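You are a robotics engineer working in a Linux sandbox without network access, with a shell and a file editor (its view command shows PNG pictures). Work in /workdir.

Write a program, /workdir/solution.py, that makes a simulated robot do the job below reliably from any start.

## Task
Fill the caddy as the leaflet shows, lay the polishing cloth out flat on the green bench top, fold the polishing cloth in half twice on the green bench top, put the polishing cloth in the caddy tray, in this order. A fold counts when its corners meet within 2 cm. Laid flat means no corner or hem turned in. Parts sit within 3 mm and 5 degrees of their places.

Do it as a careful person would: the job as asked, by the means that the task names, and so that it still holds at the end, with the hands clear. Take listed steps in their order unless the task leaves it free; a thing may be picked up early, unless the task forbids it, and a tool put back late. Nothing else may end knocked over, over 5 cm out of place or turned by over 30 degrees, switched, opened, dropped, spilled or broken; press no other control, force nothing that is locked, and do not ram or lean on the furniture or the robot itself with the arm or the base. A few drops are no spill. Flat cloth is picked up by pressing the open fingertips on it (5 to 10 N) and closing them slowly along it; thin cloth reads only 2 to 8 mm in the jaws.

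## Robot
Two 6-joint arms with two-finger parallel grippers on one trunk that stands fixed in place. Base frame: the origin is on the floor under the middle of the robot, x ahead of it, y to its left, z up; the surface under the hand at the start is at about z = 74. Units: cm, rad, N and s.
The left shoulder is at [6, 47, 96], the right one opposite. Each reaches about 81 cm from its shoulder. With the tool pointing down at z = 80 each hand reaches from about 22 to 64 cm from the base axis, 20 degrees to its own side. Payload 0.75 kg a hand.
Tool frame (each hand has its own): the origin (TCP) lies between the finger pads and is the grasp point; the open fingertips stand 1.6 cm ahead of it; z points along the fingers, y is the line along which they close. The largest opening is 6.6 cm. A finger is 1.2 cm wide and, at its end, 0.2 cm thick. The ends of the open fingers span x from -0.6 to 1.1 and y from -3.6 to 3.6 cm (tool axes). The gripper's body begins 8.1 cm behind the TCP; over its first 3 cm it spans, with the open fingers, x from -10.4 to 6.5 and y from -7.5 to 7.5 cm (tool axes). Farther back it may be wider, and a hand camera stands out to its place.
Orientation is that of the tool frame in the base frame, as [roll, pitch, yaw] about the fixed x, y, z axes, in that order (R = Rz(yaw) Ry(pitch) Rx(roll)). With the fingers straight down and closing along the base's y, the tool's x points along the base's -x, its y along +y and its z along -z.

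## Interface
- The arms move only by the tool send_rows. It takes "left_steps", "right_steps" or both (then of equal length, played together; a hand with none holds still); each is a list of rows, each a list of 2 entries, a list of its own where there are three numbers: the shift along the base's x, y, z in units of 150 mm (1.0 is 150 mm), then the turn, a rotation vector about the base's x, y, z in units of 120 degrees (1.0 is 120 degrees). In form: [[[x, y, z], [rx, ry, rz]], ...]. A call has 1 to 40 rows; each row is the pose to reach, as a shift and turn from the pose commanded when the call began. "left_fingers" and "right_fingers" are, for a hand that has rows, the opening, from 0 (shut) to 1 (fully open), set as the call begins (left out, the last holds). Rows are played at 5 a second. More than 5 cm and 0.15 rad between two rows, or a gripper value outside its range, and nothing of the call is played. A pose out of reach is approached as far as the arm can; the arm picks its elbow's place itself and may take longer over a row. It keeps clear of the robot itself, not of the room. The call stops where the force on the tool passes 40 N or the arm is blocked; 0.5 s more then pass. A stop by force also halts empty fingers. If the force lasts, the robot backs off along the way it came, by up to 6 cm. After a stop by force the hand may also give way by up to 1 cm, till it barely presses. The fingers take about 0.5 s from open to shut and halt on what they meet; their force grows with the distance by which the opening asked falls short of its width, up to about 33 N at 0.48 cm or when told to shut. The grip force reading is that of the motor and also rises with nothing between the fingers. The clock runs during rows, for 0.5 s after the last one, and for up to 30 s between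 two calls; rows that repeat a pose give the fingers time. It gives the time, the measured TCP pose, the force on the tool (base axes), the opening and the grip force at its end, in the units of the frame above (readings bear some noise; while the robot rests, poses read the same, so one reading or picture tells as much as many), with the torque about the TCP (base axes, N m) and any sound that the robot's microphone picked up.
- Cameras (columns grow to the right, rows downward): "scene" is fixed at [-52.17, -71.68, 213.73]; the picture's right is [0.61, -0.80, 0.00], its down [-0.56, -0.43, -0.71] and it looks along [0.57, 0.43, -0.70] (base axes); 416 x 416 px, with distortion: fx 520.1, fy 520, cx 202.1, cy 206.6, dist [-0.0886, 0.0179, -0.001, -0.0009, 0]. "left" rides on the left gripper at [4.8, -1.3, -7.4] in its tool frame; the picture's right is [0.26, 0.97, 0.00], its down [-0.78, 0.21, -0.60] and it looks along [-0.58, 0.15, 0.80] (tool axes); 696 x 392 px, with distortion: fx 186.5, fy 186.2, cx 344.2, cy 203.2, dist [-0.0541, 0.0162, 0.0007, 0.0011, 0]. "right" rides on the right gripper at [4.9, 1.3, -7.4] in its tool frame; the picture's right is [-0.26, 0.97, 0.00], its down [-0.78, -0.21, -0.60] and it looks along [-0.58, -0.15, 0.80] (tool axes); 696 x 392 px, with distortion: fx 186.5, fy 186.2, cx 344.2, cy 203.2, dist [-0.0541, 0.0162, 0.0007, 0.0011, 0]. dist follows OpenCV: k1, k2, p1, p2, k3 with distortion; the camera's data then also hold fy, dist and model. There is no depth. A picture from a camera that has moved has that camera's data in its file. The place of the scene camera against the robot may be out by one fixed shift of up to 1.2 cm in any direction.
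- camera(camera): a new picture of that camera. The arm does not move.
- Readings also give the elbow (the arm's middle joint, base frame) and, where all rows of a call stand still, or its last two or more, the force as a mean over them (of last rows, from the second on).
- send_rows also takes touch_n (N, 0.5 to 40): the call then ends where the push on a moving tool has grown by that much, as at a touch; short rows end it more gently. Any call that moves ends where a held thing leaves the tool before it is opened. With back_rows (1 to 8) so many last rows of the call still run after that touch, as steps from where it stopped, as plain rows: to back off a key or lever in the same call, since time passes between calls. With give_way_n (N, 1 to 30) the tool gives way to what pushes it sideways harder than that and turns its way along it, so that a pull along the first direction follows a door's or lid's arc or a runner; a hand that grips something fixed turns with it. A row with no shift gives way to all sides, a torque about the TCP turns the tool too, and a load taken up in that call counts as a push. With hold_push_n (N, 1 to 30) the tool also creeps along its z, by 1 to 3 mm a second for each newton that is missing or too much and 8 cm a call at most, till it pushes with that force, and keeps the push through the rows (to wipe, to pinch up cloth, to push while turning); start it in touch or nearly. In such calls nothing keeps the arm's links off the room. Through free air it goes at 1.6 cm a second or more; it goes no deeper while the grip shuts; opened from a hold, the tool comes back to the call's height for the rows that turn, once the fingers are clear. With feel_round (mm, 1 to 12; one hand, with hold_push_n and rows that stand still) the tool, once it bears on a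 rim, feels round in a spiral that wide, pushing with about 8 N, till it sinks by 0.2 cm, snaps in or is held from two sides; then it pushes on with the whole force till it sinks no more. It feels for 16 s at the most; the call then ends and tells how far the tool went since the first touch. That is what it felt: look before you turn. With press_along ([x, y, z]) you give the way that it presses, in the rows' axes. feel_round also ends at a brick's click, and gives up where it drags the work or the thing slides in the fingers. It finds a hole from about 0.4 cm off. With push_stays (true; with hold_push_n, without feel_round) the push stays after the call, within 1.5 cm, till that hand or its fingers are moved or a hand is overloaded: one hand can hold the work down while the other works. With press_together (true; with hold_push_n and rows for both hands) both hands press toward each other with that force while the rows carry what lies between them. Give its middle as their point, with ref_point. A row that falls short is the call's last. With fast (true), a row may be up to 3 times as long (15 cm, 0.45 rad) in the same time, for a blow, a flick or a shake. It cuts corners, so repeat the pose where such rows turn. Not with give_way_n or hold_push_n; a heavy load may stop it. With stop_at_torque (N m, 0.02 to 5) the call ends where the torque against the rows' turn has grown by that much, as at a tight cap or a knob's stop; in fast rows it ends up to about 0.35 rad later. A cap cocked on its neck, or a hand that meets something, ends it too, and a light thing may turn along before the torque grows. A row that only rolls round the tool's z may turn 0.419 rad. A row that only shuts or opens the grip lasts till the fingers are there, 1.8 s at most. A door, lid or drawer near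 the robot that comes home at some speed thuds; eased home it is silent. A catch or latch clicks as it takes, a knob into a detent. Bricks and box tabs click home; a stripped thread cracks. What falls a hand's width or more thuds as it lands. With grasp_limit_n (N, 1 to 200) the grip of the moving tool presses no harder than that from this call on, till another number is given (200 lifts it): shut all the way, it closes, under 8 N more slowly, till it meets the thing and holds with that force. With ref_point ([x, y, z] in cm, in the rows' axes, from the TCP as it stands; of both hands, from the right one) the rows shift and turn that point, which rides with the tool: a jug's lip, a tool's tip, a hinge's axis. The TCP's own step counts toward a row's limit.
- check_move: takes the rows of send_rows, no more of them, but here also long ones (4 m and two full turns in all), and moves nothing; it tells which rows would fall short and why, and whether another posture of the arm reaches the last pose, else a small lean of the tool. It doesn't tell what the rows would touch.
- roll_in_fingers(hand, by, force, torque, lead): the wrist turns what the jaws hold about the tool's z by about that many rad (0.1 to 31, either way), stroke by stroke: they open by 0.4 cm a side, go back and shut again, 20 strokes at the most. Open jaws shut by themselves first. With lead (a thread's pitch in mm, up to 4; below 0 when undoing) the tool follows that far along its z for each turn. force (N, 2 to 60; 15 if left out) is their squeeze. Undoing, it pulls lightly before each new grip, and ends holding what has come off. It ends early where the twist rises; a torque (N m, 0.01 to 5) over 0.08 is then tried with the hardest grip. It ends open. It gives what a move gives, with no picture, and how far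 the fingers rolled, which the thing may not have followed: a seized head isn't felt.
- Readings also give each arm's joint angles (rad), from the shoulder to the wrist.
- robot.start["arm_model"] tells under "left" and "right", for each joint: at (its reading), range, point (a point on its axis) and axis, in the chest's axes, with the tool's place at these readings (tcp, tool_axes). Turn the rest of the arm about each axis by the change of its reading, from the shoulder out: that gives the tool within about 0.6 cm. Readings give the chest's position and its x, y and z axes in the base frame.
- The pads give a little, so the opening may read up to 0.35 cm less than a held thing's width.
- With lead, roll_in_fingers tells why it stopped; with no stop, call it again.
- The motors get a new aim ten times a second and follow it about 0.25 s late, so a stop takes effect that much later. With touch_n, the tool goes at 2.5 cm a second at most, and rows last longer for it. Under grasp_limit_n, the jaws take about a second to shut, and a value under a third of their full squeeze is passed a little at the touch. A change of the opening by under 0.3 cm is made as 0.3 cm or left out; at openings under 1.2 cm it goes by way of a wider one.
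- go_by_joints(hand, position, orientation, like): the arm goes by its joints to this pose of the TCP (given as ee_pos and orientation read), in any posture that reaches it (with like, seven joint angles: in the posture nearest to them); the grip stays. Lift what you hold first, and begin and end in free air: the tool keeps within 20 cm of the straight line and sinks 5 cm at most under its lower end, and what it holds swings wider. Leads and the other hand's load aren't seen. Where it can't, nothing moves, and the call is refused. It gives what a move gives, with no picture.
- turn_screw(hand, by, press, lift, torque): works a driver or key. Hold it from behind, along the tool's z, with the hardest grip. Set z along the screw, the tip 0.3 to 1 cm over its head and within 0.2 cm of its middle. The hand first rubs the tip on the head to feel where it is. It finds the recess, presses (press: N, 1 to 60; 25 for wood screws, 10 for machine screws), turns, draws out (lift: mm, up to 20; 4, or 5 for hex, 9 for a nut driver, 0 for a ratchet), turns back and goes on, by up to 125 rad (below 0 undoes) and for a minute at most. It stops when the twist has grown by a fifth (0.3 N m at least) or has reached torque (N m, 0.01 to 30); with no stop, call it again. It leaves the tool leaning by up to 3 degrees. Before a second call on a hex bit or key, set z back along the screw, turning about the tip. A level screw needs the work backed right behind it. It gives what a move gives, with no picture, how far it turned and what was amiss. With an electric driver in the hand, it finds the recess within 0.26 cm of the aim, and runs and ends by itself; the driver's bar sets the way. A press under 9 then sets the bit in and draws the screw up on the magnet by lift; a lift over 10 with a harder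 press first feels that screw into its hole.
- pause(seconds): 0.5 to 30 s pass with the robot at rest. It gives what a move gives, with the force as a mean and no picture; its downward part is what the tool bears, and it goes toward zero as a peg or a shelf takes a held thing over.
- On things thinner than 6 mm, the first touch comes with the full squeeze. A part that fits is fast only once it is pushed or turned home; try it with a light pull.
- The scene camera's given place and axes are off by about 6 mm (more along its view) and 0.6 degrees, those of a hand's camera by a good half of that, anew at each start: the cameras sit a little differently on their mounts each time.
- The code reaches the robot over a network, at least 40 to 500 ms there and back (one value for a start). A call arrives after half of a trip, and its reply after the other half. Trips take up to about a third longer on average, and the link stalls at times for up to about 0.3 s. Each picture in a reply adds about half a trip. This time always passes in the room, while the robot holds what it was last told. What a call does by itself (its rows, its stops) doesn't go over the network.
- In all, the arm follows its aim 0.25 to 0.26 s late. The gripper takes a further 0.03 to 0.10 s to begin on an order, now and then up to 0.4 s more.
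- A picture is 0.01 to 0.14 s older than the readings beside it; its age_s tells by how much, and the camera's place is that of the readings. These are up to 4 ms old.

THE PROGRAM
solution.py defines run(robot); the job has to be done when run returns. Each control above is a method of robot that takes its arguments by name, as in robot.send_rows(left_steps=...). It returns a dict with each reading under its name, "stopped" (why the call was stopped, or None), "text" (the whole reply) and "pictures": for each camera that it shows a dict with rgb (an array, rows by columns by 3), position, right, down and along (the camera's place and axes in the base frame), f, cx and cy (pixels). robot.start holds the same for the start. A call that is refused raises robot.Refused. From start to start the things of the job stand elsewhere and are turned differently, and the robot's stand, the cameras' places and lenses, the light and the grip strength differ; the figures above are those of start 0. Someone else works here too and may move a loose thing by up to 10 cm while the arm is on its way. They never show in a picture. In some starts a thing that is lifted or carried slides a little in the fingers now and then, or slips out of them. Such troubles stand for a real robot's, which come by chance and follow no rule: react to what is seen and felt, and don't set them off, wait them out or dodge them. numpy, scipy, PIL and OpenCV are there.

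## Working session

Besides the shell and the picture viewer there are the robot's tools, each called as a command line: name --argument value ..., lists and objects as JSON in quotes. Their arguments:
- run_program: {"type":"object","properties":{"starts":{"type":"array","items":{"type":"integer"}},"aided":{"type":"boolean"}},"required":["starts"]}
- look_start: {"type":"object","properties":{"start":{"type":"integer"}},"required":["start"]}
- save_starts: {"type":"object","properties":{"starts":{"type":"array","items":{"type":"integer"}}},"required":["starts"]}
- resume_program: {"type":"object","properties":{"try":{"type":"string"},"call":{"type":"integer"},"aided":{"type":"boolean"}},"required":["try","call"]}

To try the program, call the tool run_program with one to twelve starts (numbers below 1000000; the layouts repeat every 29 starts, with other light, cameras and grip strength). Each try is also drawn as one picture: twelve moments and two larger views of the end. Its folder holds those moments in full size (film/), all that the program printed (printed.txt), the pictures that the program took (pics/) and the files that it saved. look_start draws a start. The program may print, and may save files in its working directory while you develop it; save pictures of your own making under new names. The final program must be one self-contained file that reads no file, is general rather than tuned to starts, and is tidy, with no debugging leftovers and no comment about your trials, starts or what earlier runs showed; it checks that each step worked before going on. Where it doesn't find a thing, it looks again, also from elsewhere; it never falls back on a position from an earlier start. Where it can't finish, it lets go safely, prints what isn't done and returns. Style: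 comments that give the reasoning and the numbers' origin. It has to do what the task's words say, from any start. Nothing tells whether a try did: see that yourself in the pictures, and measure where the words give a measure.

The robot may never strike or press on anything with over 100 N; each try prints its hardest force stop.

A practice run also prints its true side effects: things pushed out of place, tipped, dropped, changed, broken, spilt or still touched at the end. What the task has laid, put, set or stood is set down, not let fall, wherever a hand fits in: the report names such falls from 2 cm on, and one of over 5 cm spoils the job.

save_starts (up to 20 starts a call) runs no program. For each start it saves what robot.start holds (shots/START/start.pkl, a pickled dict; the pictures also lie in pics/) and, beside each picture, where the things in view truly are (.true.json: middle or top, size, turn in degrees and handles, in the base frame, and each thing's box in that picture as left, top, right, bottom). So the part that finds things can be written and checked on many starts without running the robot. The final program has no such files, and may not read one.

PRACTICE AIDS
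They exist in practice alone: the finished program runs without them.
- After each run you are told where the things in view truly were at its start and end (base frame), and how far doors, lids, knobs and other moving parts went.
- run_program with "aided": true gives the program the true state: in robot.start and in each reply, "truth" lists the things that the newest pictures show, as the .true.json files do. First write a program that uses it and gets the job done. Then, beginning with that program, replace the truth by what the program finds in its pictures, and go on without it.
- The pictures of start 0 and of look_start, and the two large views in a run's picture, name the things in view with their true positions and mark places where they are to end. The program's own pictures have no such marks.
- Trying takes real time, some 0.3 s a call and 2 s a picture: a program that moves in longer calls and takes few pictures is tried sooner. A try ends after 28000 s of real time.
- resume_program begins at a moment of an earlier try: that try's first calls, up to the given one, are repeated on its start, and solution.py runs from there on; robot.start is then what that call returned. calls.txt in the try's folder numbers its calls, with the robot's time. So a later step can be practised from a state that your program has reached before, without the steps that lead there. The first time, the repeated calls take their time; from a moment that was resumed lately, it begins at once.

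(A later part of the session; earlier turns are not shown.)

```bash
cd /workdir; ls; ls src tmp runs | head -150; wc -l src/*
```

```text
__pycache__
build.sh
old
pics
runs
shots
solution.py
src
start0
tmp
runs:
003_start0
004_start0
004_start1
004_start10
004_start4
005_start2
005_start4
005_start6
006_start3
006_start4
006_start6
006_start7
007_start4
008_start58
008_start61
008_start62
008_start65
008_start66
008_start67
008_start68
008_start72
008_start74
008_start76
008_start79
008_start81
009_start58
009_start59
009_start62
009_start64
010_start58
010_start59
010_start62
010_start64
011_start103
011_start105
011_start108
011_start110
011_start114
011_start90
011_start91
011_start95
012_start116
012_start147
012_start177
012_start208
012_start238
012_start268
012_start298
012_start330
012_start361
014_start377
014_start378
014_start381
014_start387
014_start389
014_start393
015_start408
015_start409
015_start410
015_start411
015_start412
015_start413
015_start414
015_start415
016_start420
016_start421
016_start422
016_start423
016_start424
016_start425
016_start426
016_start427
016_start428
016_start429
016_start430
016_start431
017_start432
017_start433
017_start434
017_start435
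017_start436
017_start437
017_start438
017_start439
017_start440
017_start441
017_start442
017_start443
018_start431
019_start437
020_start437

src:
a_geom.py
b_view.py
c_caddy.py
cam.py
d_bottle.py
dbg.py
e_scene.py
expbase.py
f_plan.py
g_work.py
h_fill.py
i_cloth.py
j_hands.py
k_spread.py
kin.py
l_fold.py

tmp:
a2.py
a3.py
a4.py
b1.py
b2.py
b3.py
b4.py
bot8.pkl
c1.py
c2.py
cal8.pkl
dev.py
e.py
e10.py
e11.py
e12.py
e13.py
e14.py
e15.py
e2.py
e3.py
e4.py
e5.py
e6.py
e7.py
e8.py
e9.py
end.png
f1.py
f2.py
f3.py
grid.py
h1.py
h2.py
j1.py
j2.py
j3.py
k1.py
   361 src/a_geom.py
   163 src/b_view.py
   180 src/c_caddy.py
    24 src/cam.py
   339 src/d_bottle.py
    73 src/dbg.py
   143 src/e_scene.py
    37 src/expbase.py
   167 src/f_plan.py
   130 src/g_work.py
   212 src/h_fill.py
   138 src/i_cloth.py
   276 src/j_hands.py
   225 src/k_spread.py
    33 src/kin.py
    93 src/l_fold.py
  2594 total
```

```bash
cd /workdir; cat tmp/x.py tmp/r.py tmp/e15.py
```

```text
import os
START=int(os.getcwd().split('start')[-1].split('_')[0]) if 'start' in os.getcwd() else 0
D=np.radians
def quick(robot):
    """calibration only"""
    w=Workplace(robot); pictures=robot.start['pictures']
    views=[View(pictures['scene'])]+[View(pictures[a.name],a) for a in w.rig.arms]; w.park(w.right)
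    place,score=match_caddy(views); w.scene=Scene(w.rig.arms,place); c=Calibration(w.rig.arms,place)
    w.calibrate(w.left,c); w.park(w.left); w.calibrate(w.right,c); w.scene.front=24.8
    pickle.dump(([(a.offsets,a.mount) for a in w.rig.arms],w.scene.caddy,None,None,24.8),open('cal.pkl','wb'))
    return w
def corners(w,tag=''):
    r=w.rig.robot; t=r.truth('polishing'); c=r.truth('care caddy')['centre']
    C=in_caddy(w.scene.caddy,np.array(t['own_corners'])-[c[0],c[1],74]); say('  T',tag,r.n,round(r.t),C.round(1).tolist(),t['lies_open'],t['top_z']); return C,t
Z=[[[0,0,0],[0,0,0]]]
RUN=int(os.path.basename(os.getcwd())[:3]) if os.path.basename(os.getcwd())[:3].isdigit() else int(os.environ.get('RUN',19))
def resumed(robot,cal,cy):
    robot.start['pictures']={c:robot.camera(camera=c)['pictures'][c] for c in('left','right')}
    w=Workplace(robot)
    for a,(o,m) in zip(w.rig.arms,cal[0]): a.offsets,a.mount=np.array(o),np.array(m); a.goal=a.pose
    w.scene=Scene(w.rig.arms,np.array(cal[1])); w.scene.front=24.8
    robot.frame=(w.scene.caddy.copy(),np.array([44.3,cy,74]),np.eye(3))
    return w,Folding(w)
def grab(F,p,steps=1,scoop=0.0,dip=0.0):
    """pinch with options; returns the spot where the jaws ended"""
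    a=p.arm; pose=on_tips(p.spot,rot_of(np.cross(p.across,UP)*dip)@p.pose[1]); pose=lifted(pose,dip*p.opening/2-(.1 if dip else 0))
    F.lines({a:[lifted(pose,1.2)]},9,hold=1); F.rig.settle(a,lifted(pose,1.2),.25,2); F.lines({a:[lifted(pose,-.15)]},4,hold=1,free=False)
    F.press([p],1,5); say('  pressed',tips_of(a.pose)-p.spot,a.force[2])
    for k in range(steps):
        F.press([p],1-(k+1)/steps,3,slide=-scoop*p.opening/2/steps); say('   step',a.width,a.grip,tips_of(a.pose)-p.spot,F.rig.robot.t)
    say('  shut',true_cloth(F)); F.lines({a:[lifted(a.pose,2.5)]},6,hold=1); say('  up',a.width,a.grip,true_cloth(F))
def experiment(w,F):
    robot=w.rig.robot; L,R=F.left,F.right; V=VARIANTS[RUN]; say('VARIANT',V)
    F.near=F.spot(43,9.5,0); O=F.look('strip'); C=O.quadrangle()[0]; W=V['w']
    s,t=[C[a]+(C[b]-C[a])*V['at'] for a,b in((1,0),(2,3))]; inward=unit(t-s); yaw=heading(inward)+np.pi/2
    p=Pinch(R,s,inward,s+inward*(W/2-.7),yaw,W)
    shift,fit=O.shift_in(F.hover(p),s,10.0); p=p.moved(s+shift); t=t+shift; say('hover',shift,fit,true_cloth(F))
    grab(F,p,V['steps'],V['scoop'],V['dip']); F.rig.look(R)
    w.go(L,aimed(F.spot(42,9,6),26,-1.2,55),opening=0)
    d=W-.7; a,b=at_height(p.tip+inward*d,74),at_height(t-inward*d,74); n=norm(b-a)/2
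    arc=lambda angles:{R:[((a+b)/2-inward*n*np.cos(D(x))+UP*(.8+V['high']*n*np.sin(D(x))),yaw) for x in angles]}
    for angles in((25,50),(70,90),(110,135),(160,180)): F.carry(arc(angles),7); say('arc',angles[-1],true_cloth(F)); F.rig.look(L)
    F.rig.move(R,F.scene.raised(R,(R.goal[0]+inward*1.5,R.goal[1]),0),opening=4,speed=6,hold=2); say('open',true_cloth(F)); F.rig.move(R,F.scene.raised(R,R.goal,9),speed=8); F.rig.look(L)
    F.near=F.spot(52,9.5,0); O=F.look('fold2')
VARIANTS={21:dict(w=4.5,at=.5,steps=4,scoop=1.3,dip=.1,high=.85),22:dict(w=4.5,at=.5,steps=1,scoop=0,dip=.17,high=.85)}
def main(robot):
    experiment(*resumed(robot,CAL,19))
CAL= ([([-0.0023486753794561073, 0.0010860294569617686, -0.0018900278634394684, 0.013543292002141437, -0.011733874400469422, 0.03410910575148171], [0.1664448769513981, 0.035861713983877296, 0.09968020740503516, 0.0009926825012909395, -0.0011750435885987257, -0.0005368675959064664]), ([-0.0031736136015563516, -0.0012268610748137857, 0.0022134295630879676, -0.009195965340202145, 0.007552682052873376, -0.004541689292733761], [-0.3718599517324862, 0.08883952383522696, 0.35935850408577047, 0.0012742944508937672, -0.00486594676358744, -0.0002987485150444486])], [44.53900592338215, 18.853030160566632, 0.00390563584216327])
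```

```bash
cd /workdir; cat src/a_geom.py src/g_work.py
```

```text
import cv2
import numpy as np
from scipy.ndimage import gaussian_filter, gaussian_filter1d
from scipy.optimize import least_squares
from scipy.spatial.transform import Rotation

# Lengths are in cm and angles in rad unless a name or a comment says degrees.

BENCH_Z = 74.0                        # the bench top, from the robot's description
UP = np.array([0.0, 0.0, 1.0])


class Trouble(Exception):
    """A step that could not be done, with the reason."""


# ---------------------------------------------------------------- geometry

def rot_x(a):
    c, s = np.cos(a), np.sin(a)
    return np.array([[1, 0, 0], [0, c, -s], [0, s, c]])


def rot_y(a):
    c, s = np.cos(a), np.sin(a)
    return np.array([[c, 0, s], [0, 1, 0], [-s, 0, c]])


def rot_z(a):
    c, s = np.cos(a), np.sin(a)
    return np.array([[c, -s, 0], [s, c, 0], [0, 0, 1]])


def rot_of(vector):
    return cv2.Rodrigues(np.asarray(vector, float))[0]


def vector_of(rot):
    return Rotation.from_matrix(rot).as_rotvec()


def wrap(a, period=2 * np.pi):
    return (a + period / 2) % period - period / 2


def norm(v):
    return np.linalg.norm(v, axis=-1)


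def unit(v):
    v = np.asarray(v, float)
    return v / (norm(v)[..., None] + 1e-12)


def heading(v):
    return np.arctan2(v[1], v[0])


def flat(angle):
    """The level unit vector with this heading."""
    return np.array([np.cos(angle), np.sin(angle), 0.0])


def at_height(p, z):
    return np.array([p[0], p[1], z], float)


def turn_onto(a, b):
    """The least rotation that takes the unit vector a to b."""
    return rot_of(unit(np.cross(a, b)) * np.arctan2(norm(np.cross(a, b)), a @ b))


def frame_of(axis):
    """A rotation that takes the upward direction to the axis and keeps y level."""
    return rot_z(heading(axis)) @ rot_y(np.arccos(np.clip(axis[2], -1, 1)))


def tool(yaw, tilt=0.0, roll=0.0):
    """Fingers down, raised by tilt toward the heading yaw, then rolled about themselves.

    Without roll the jaws close level and across that heading, and the camera is behind them.
    """
    return rot_z(yaw) @ rot_y(-tilt) @ np.diag([-1.0, 1.0, -1.0]) @ rot_z(roll)


def aimed(target, distance, yaw, tilt, roll=0.0):
    """The tool pose that points at the target, which the camera then sees clear of the fingers."""
    rot = tool(yaw, np.radians(tilt), np.radians(roll))
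    return np.asarray(target, float) - rot[:, 2] * distance, rot


def lifted(pose, height):
    return pose[0] + UP * height, pose[1]


def blend(a, b, t):
    """The pose (position, rotation) a share t of the way from a to b."""
    return a[0] + (b[0] - a[0]) * t, rot_of(vector_of(b[1] @ a[1].T) * t) @ a[1]


def given_pose(picture):
    """A camera's position and axes (right, down, along) as its picture gives them."""
    axes = np.array([picture["right"], picture["down"], picture["along"]], float).T
    return np.array(picture["position"], float), Rotation.from_matrix(axes).as_matrix()


def eased(count):
    """Shares of a way for count rows: slow at both ends, so the soft joints don't overshoot."""
    speed = np.minimum(1.0, np.minimum(np.arange(1, count + 1) / 2, np.arange(count, 0, -1) / 3))
    return np.cumsum(speed) / speed.sum()


# ---------------------------------------------------------------- arms

# Link lengths as robot.start["arm_model"] gives them.
UPPER_ARM = np.array([5.955, 0.0, 30.0])
FOREARM, WRIST_TO_TCP = 30.0, 20.0
LINK_TO_TOOL = np.array([[0.0, 0.0, 1.0], [0.0, 1.0, 0.0], [-1.0, 0.0, 0.0]])
TIP = 1.6                             # the fingertips stand this far ahead of the TCP
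MAX_OPENING = 6.6
# Half the width of each joint's friction band: how far the command must lead before it moves.
FRICTION = np.radians([0.11, 0.9, 0.43, 0.15, 0.15, 0.12])


class Arm:
    """One arm: its kinematics, its state and the corrections found for its readings."""

    def __init__(self, name, start):
        self.name = name
        self.side = 1.0 if name == "left" else -1.0
        model = start["arm_model"][name]
        self.shoulder = np.array(start["chest position"]) + model["point"][1]
        self.limits = np.delete(np.array(model["range"]), 2, axis=0)    # the third is a dummy
        self.offsets = np.zeros(6)    # true joint angles less the read ones
        self.mount = np.zeros(6)      # shift and turn of the camera on its mount (tool axes)
        self.friction = FRICTION.copy()
        self.lead = np.zeros(6)       # the side of its friction band on which each joint rests
        self.read(start)
        self.command = self.forward(self.q)
        self.goal = self.pose
        (p, rot), (eye, axes) = self.pose, given_pose(start["pictures"][name])
        self.eye = (rot.T @ (eye - p), rot.T @ axes)      # the camera's given place on the tool

    def links(self, q):
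        """Elbow, wrist, TCP and the tool's rotation at the joint angles q."""
        turn = -self.side
        rot = rot_z(turn * q[0]) @ rot_y(q[1])
        elbow = self.shoulder + rot @ UPPER_ARM
        rot = rot @ rot_y(q[2] - np.pi / 2)
        wrist = elbow + rot[:, 0] * FOREARM
        rot = rot @ rot_x(turn * q[3]) @ rot_y(q[4]) @ rot_x(turn * q[5])
        return elbow, wrist, wrist + rot[:, 0] * WRIST_TO_TCP, rot @ LINK_TO_TOOL

    def forward(self, q):
        return self.links(q)[2:]

    def camera(self, q):
        """The true pose of the hand's camera at the joint readings q."""
        p, rot = self.forward(q + self.offsets)
        return p + rot @ (self.eye[0] + self.mount[:3]), rot @ rot_of(self.mount[3:]) @ self.eye[1]

    def inverse(self, pose, like=None):
        """Joint angles for a pose, elbow up and the wrist nearest to like; None out of reach."""
        turn = -self.side
        w = pose[0] - pose[1][:, 2] * WRIST_TO_TCP - self.shoulder
        out, upper = np.hypot(w[0], w[1]), norm(UPPER_ARM)
        cosine = (upper ** 2 + w @ w - FOREARM ** 2) / (2 * upper * norm(w))
        if abs(cosine) > 1:
            return None
        rise = np.arctan2(w[2], out) + np.arccos(cosine)
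        fore = np.arctan2(w[2] - upper * np.sin(rise), out - upper * np.cos(rise))
        q1 = np.pi / 2 - np.arctan2(UPPER_ARM[0], UPPER_ARM[2]) - rise
        m = (rot_z(heading(w)) @ rot_y(-fore)).T @ pose[1] @ LINK_TO_TOOL.T
        q = np.array([turn * heading(w), q1, np.pi / 2 - fore - q1,
                      turn * np.arctan2(m[1, 0], -m[2, 0]), np.arccos(np.clip(m[0, 0], -1, 1)),
                      turn * np.arctan2(m[0, 1], m[0, 2])])
        flipped = np.r_[q[:3], wrap(q[3] + np.pi), -q[4], wrap(q[5] + np.pi)]
        if like is None:              # the forearm rolled as little as possible
            return q if abs(q[3]) <= np.pi / 2 else flipped
        return min((q, flipped), key=lambda c: np.abs(c - like).sum())

    def within_limits(self, q):
        """Whether joint angles keep 1 cm from the stretched arm, and a margin to the limits."""
        return q[2] > 0.55 and np.all(q > self.limits[:, 0] + 0.1) and np.all(q < self.limits[:, 1] - 0.1)

    def reaches(self, pose, like=None):
        q = self.inverse(pose, like)
        return q is not None and self.within_limits(q)

    def read(self, reply):
        value = lambda key: reply[self.name + "_" + key]
        self.q = np.delete(np.array(value("joint angles")), 2)
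        # The pose is read more finely than the angles are, so the angles are refined from it.
        fine = self.inverse((np.array(value("ee_pos")),
                             Rotation.from_euler("xyz", value("orientation")).as_matrix()), self.q)
        if fine is not None and np.abs(fine - self.q).max() < 0.006:
            self.q = fine
        self.width = value("gripper_width")
        self.grip = value("grip_force")
        self.force = np.array(value("force"))

    @property
    def angles(self):
        return self.q + self.offsets

    @property
    def pose(self):
        """Where the tool truly is, as far as the calibration knows."""
        return self.forward(self.angles)

    def bearing(self, point):
        return heading(point - self.shoulder)

    def line(self, *poses, speed=15.0):
        """Joint angles, one set a row, for straight moves through the poses at speed cm/s."""
        poses = [self.goal, *poses]
        spans = [max(norm(b[0] - a[0]) / (speed / 5), norm(vector_of(b[1] @ a[1].T)) / 0.11, 1e-6)
                 for a, b in zip(poses, poses[1:])]
        ends = np.r_[0, np.cumsum(spans)]
        path = []
        for t in eased(int(np.ceil(ends[-1] + 1.5)) if ends[-1] > 0.3 else 1) * ends[-1]:
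            i = min(np.searchsorted(ends, t, "right"), len(spans)) - 1
            path.append(blend(poses[i], poses[i + 1], (t - ends[i]) / spans[i]))
        return self.follow(path)

    def follow(self, poses):
        path, q = [], self.angles
        for pose in poses:
            q = self.inverse(pose, q)
            if q is None:
                raise Trouble(f"the {self.name} hand can't reach {np.round(pose[0])}")
            path.append(q)
        return path

    def swing(self, *poses, speed=18.0):
        """Like line, but straight in the joints: safe through the wrist's singular posture."""
        qs = [self.angles] + [self.inverse(pose) for pose in poses]
        if any(q is None for q in qs):
            raise Trouble(f"the {self.name} hand can't reach {np.round(poses[-1][0])}")
        dense = np.vstack([np.linspace(a, b, 20)[:-1] for a, b in zip(qs, qs[1:])] + [qs[-1]])
        way = [self.forward(q) for q in dense]
        ends = np.r_[0, np.cumsum([max(norm(b[0] - a[0]) / (speed / 5), np.abs(dq).max() / 0.2,
                                       norm(vector_of(b[1] @ a[1].T)) / 0.11, 1e-6)
                                   for a, b, dq in zip(way, way[1:], np.diff(dense, axis=0))])]
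        shares = eased(int(np.ceil(ends[-1] + 1.5))) * ends[-1]
        return list(np.array([np.interp(shares, ends, column) for column in dense.T]).T)

    def commands(self, path):
        """The poses to command for a path: each joint is led by its friction band."""
        out, before = [], self.angles
        for q in path:
            moving = np.abs(q - before) > 4e-4
            self.lead = np.where(moving, np.sign(q - before), self.lead)
            before = np.where(moving, q, before)
            out.append(self.forward(q - self.offsets + self.friction * self.lead))
        return out

    def resync(self):
        """Take the command to be what it must be if the arm rests freely where it is read."""
        self.command = self.forward(self.q + self.friction * self.lead)


class Rig:
    """The robot's calls, in true poses."""

    def __init__(self, robot):
        self.robot = robot
        self.left, self.right = Arm("left", robot.start), Arm("right", robot.start)
        self.arms = (self.left, self.right)

    def update(self, reply):
        for arm in self.arms:
            arm.read(reply)

    def play(self, paths, opening=None, hold=0, free=True, **options):
        """Play {arm: path} together and return why the robot stopped, or None.

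        opening is {arm: cm}; hold repeats the last row; free=False says that the hand may
        lean on something, so that where it rests tells nothing about its command.
        """
        count = max(len(path) for path in paths.values())
        plans = {}
        for arm, path in paths.items():
            path = np.array([arm.angles, *path])
            shares = np.linspace(0, len(path) - 1, count + 1)[1:]
            rows = np.array([np.interp(shares, np.arange(len(path)), c) for c in path.T]).T
            plans[arm] = [arm.command] + arm.commands(rows)
            arm.goal = arm.forward(rows[-1])
        # A row may be 5 cm and 0.15 rad long at most; longer ones are cut for both hands alike.
        cuts = [max(int(max(norm(p[i + 1][0] - p[i][0]) / 4.9,
                            norm(vector_of(p[i + 1][1] @ p[i][1].T)) / 0.147)) + 1
                    for p in plans.values()) for i in range(count)]
        for arm, p in plans.items():
            plans[arm] = [blend(p[i], p[i + 1], (k + 1) / n)
                          for i, n in enumerate(cuts) for k in range(n)] + p[-1:] * hold
        for arm, cm in (opening or {}).items():
            options[arm.name + "_fingers"] = float(np.clip(cm / MAX_OPENING, 0, 1))
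        stopped = None
        for first in range(0, sum(cuts) + hold, 40):
            for arm, plan in plans.items():
                chunk, (p0, rot0) = plan[first:first + 40], arm.command
                options[arm.name + "_steps"] = [
                    [((p - p0) / 15).tolist(), (vector_of(rot @ rot0.T) / np.radians(120)).tolist()]
                    for p, rot in chunk]
                arm.command = chunk[-1]
            reply = self.robot.send_rows(**options)
            self.update(reply)
            stopped = reply["stopped"] or ("out of reach" if "out of reach" in reply["text"] else None)
            if stopped:
                break
        for arm in plans:
            if free or stopped:
                arm.resync()
            if stopped:
                arm.goal = arm.pose
        return stopped

    def look(self, arm=None):
        """A new picture from an arm's camera, or from the scene camera."""
        name = arm.name if arm else "scene"
        return View(self.robot.camera(camera=name)["pictures"][name], arm)

    def move(self, arm, *poses, speed=15.0, opening=None, **options):
        return self.play({arm: arm.line(*poses, speed=speed)},
                         None if opening is None else {arm: opening}, **options)

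    def swing(self, arm, *poses, speed=18.0, opening=None, **options):
        return self.play({arm: arm.swing(*poses, speed=speed)},
                         None if opening is None else {arm: opening}, **options)

    def jaws(self, arm, opening, rows=3, **options):
        """Open or shut the jaws with the command left as it is."""
        reply = self.robot.send_rows(**{
            arm.name + "_steps": [[[0, 0, 0], [0, 0, 0]]] * rows,
            arm.name + "_fingers": float(np.clip(opening / MAX_OPENING, 0, 1))}, **options)
        self.update(reply)

    def settle(self, arm, pose, tolerance=0.1, tries=4):
        """Correct the last millimetres, in free air, till the tool is at the pose."""
        for _ in range(tries):
            now = arm.pose
            if norm(now[0] - pose[0]) + 8 * norm(vector_of(now[1] @ pose[1].T)) < tolerance:
                break
            before, aim, lead = arm.angles, arm.follow([pose])[0], arm.lead
            aim = np.where(np.abs(aim - before) > 0.001, aim, before)
            if self.play({arm: [aim]}, hold=1):
                break
            # A joint that turned round and went too far has less friction than was thought.
            over = (arm.angles - aim) * arm.lead * (arm.lead == -lead)
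            arm.friction = np.clip(arm.friction - 0.3 * over, 0.2 * FRICTION, 1.4 * FRICTION)
            arm.resync()
        arm.goal = pose

    def shut(self, arm):
        """Shut the jaws and wait till they have come to rest."""
        self.jaws(arm, 0)
        for _ in range(8):
            before = arm.width
            self.jaws(arm, 0, rows=2)
            if before - arm.width < 0.03 and arm.grip > 6:
                break


# ---------------------------------------------------------------- getting to know the workplace

# Views as the point looked at (from the caddy's middle), the distance, the heading (degrees off
# the bearing from the shoulder), the tilt and the roll. Those of the caddy differ in every joint,
# so that the calibration can tell the joints' errors apart.
CADDY_VIEWS = {
    "left": [((4, 0), 26, 0, 10, 0), ((4, 0), 22, 0, 28, 60), ((8, 0), 17, 0, 20, -70),
             ((4, 0), 22, -69, 25, 0), ((4, 0), 22, 57, 25, 0)],
    "right": [((4, 0), 38, 0, 50, 0), ((4, 0), 34, -17, 48, 60), ((4, 0), 34, 11, 48, -60)]}
BOARD_VIEWS = [((16, 16), 24, 12, 18, 0), ((10, 22), 23, -63, 25, 0), ((-9, 22), 23, -78, 15, 0),
               ((-9, 22), 23, 90, 20, 0), ((8, 24), 23, 65, 25, 0)]
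WIDER_VIEWS = [((14, 38), 24, 30, 22, 0), ((-4, 42), 24, 0, 15, 0), ((-4, 40), 24, -70, 22, 0),
               ((20, 4), 22, 20, 30, 0), ((14, -20), 28, 0, 42, 0), ((-6, -22), 26, 0, 35, 0),
               ((-12, 4), 22, 60, 15, 0)]
ABOVE_ALL = BENCH_Z + 17              # the TCP is clear of every bottle at this height


class Workplace:
    """The rig, and what its cameras have found out about the arms and the bench."""

    def __init__(self, robot):
        self.rig = Rig(robot)
        self.left, self.right = self.rig.arms
        self.scene = None

    def go(self, arm, pose, opening=None, load=None, speed=20.0):
        """Move through free air to the pose; load is the bottle in the hand."""
        balls = hand_balls(max(arm.width, opening or 0))
        if load:
            balls = np.vstack([balls, load.balls()])
        for _ in range(3):
            poses = self.scene.route(arm, pose, balls, load) if self.scene else [pose]
            stopped = self.rig.swing(arm, *poses, opening=opening, speed=speed, hold=2)
            # A row that falls short ends its call, but the way can be taken up from there.
            if stopped != "out of reach":
                break
        if stopped and norm(arm.pose[0] - pose[0]) > 1.5:
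            raise Trouble(f"the {arm.name} hand was stopped on its way: {stopped}")

    def park(self, arm):
        """Bring a hand up and to its own side, out of the other's way."""
        self.go(arm, (arm.shoulder + [30, 8 * arm.side, 4], tool(0.25 * arm.side)))

    def views(self, arm, table):
        """The pictures from those of a table's views that the arm reaches, one at a time."""
        for (dx, dy), distance, turn, tilt, roll in table:
            target = at_height(self.scene.caddy[:2] + [dx, dy], BENCH_Z + 2)
            pose = aimed(target, distance, arm.bearing(target) + np.radians(turn), tilt, roll)
            if arm.reaches(pose):
                self.go(arm, pose, opening=0, speed=24)
                yield self.rig.look(arm)

    def get_acquainted(self):
        """Find the caddy, calibrate both arms on it, then find the bottles."""
        pictures = self.rig.robot.start["pictures"]
        views = [View(pictures["scene"])] + [View(pictures[arm.name], arm) for arm in self.rig.arms]
        self.park(self.right)
        place, score = match_caddy(views)
        for y in (25, 5, 45):
            if score < 0.45:
                self.go(self.left, aimed([45, y, BENCH_Z], 30, self.left.bearing([45, y, 0]), 12), opening=0)
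                views.append(self.rig.look(self.left))
                place, score = match_caddy(views)
        if score < 0.3:
            raise Trouble("the caddy was not found")
        self.scene = Scene(self.rig.arms, place)
        calibration = Calibration(self.rig.arms, place)
        views = self.calibrate(self.left, calibration) + list(self.views(self.left, BOARD_VIEWS))
        self.park(self.left)
        self.calibrate(self.right, calibration)
        self.park(self.right)
        for view in views:
            view.refresh()
        self.find_bottles(views)

    def calibrate(self, arm, calibration):
        views, used = [], 0
        for view in self.views(arm, CADDY_VIEWS[arm.name] * 2):
            views.append(view)
            used += calibration.add(view)
            self.scene.caddy = calibration.place
            if used == len(CADDY_VIEWS[arm.name]):
                break
        if used < 2:
            raise Trouble(f"the {arm.name} camera didn't make out the caddy")
        return views

    def caddy_in(self, view, reaches, spread):
        """The caddy's origin and rotation as this view shows them, and how many edge points fit."""
        (p, axes), _, count = register(view, self.scene.caddy, reaches, spread, self.scene.known())
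        rot = view.pose[1] @ axes.T
        say("  count", count)
        return view.pose[0] - rot @ p, rot, count

    def look_again(self):
        """Find everything anew, after something has turned out not to be where it was."""
        scene = self.scene
        views = list(self.views(self.left, CADDY_VIEWS["left"][:1]))
        scene.caddy = match_caddy(views + [self.rig.look()])[0]
        views += self.views(self.left, CADDY_VIEWS["left"][1:])
        scene.caddy = match_caddy(views)[0]
        for bottle in scene.bottles:
            bottle.base = scene.hole(bottle) if bottle.seated else None
        poses = [self.caddy_in(view, (8, 5, 3, 2.5), (1.0, 0.03)) for view in views]
        places = [[*p[:2], heading(rot[:, 0])] for p, rot, count in poses if count >= 35]
        if not places:
            raise Trouble("the caddy was not found again")
        scene.caddy = np.median(places, axis=0)
        self.find_bottles(views + list(self.views(self.left, BOARD_VIEWS)))

    def find_bottles(self, views):
        """Find the bottles in the views, with more views and farther afield if one is missing."""
        scene = self.scene
        scene.find_furniture(views)
        for bottle in scene.bottles:
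            bottle.base, bottle.axis = scene.hole(bottle), UP
            bottle.seated = bottle.seated and bottle.sits_in_hole(views)
            bottle.base = bottle.base if bottle.seated else None
        for span, least in (((-16, 45), 0.5), ((-42, 60), 0.3)):
            # The white stick is the hardest to tell, so the others are ruled out first.
            missing = sorted((b for b in scene.bottles if b.base is None), key=lambda b: b.colour is None)
            if missing and least < 0.5:
                views = views + list(self.views(self.left, WIDER_VIEWS))
            for bottle in missing:
                if bottle.search(views, np.arange(20, 80, 0.9), scene.caddy[1] + np.arange(*span, 0.9)) < least:
                    bottle.base = None
                else:
                    bottle.straighten()
```

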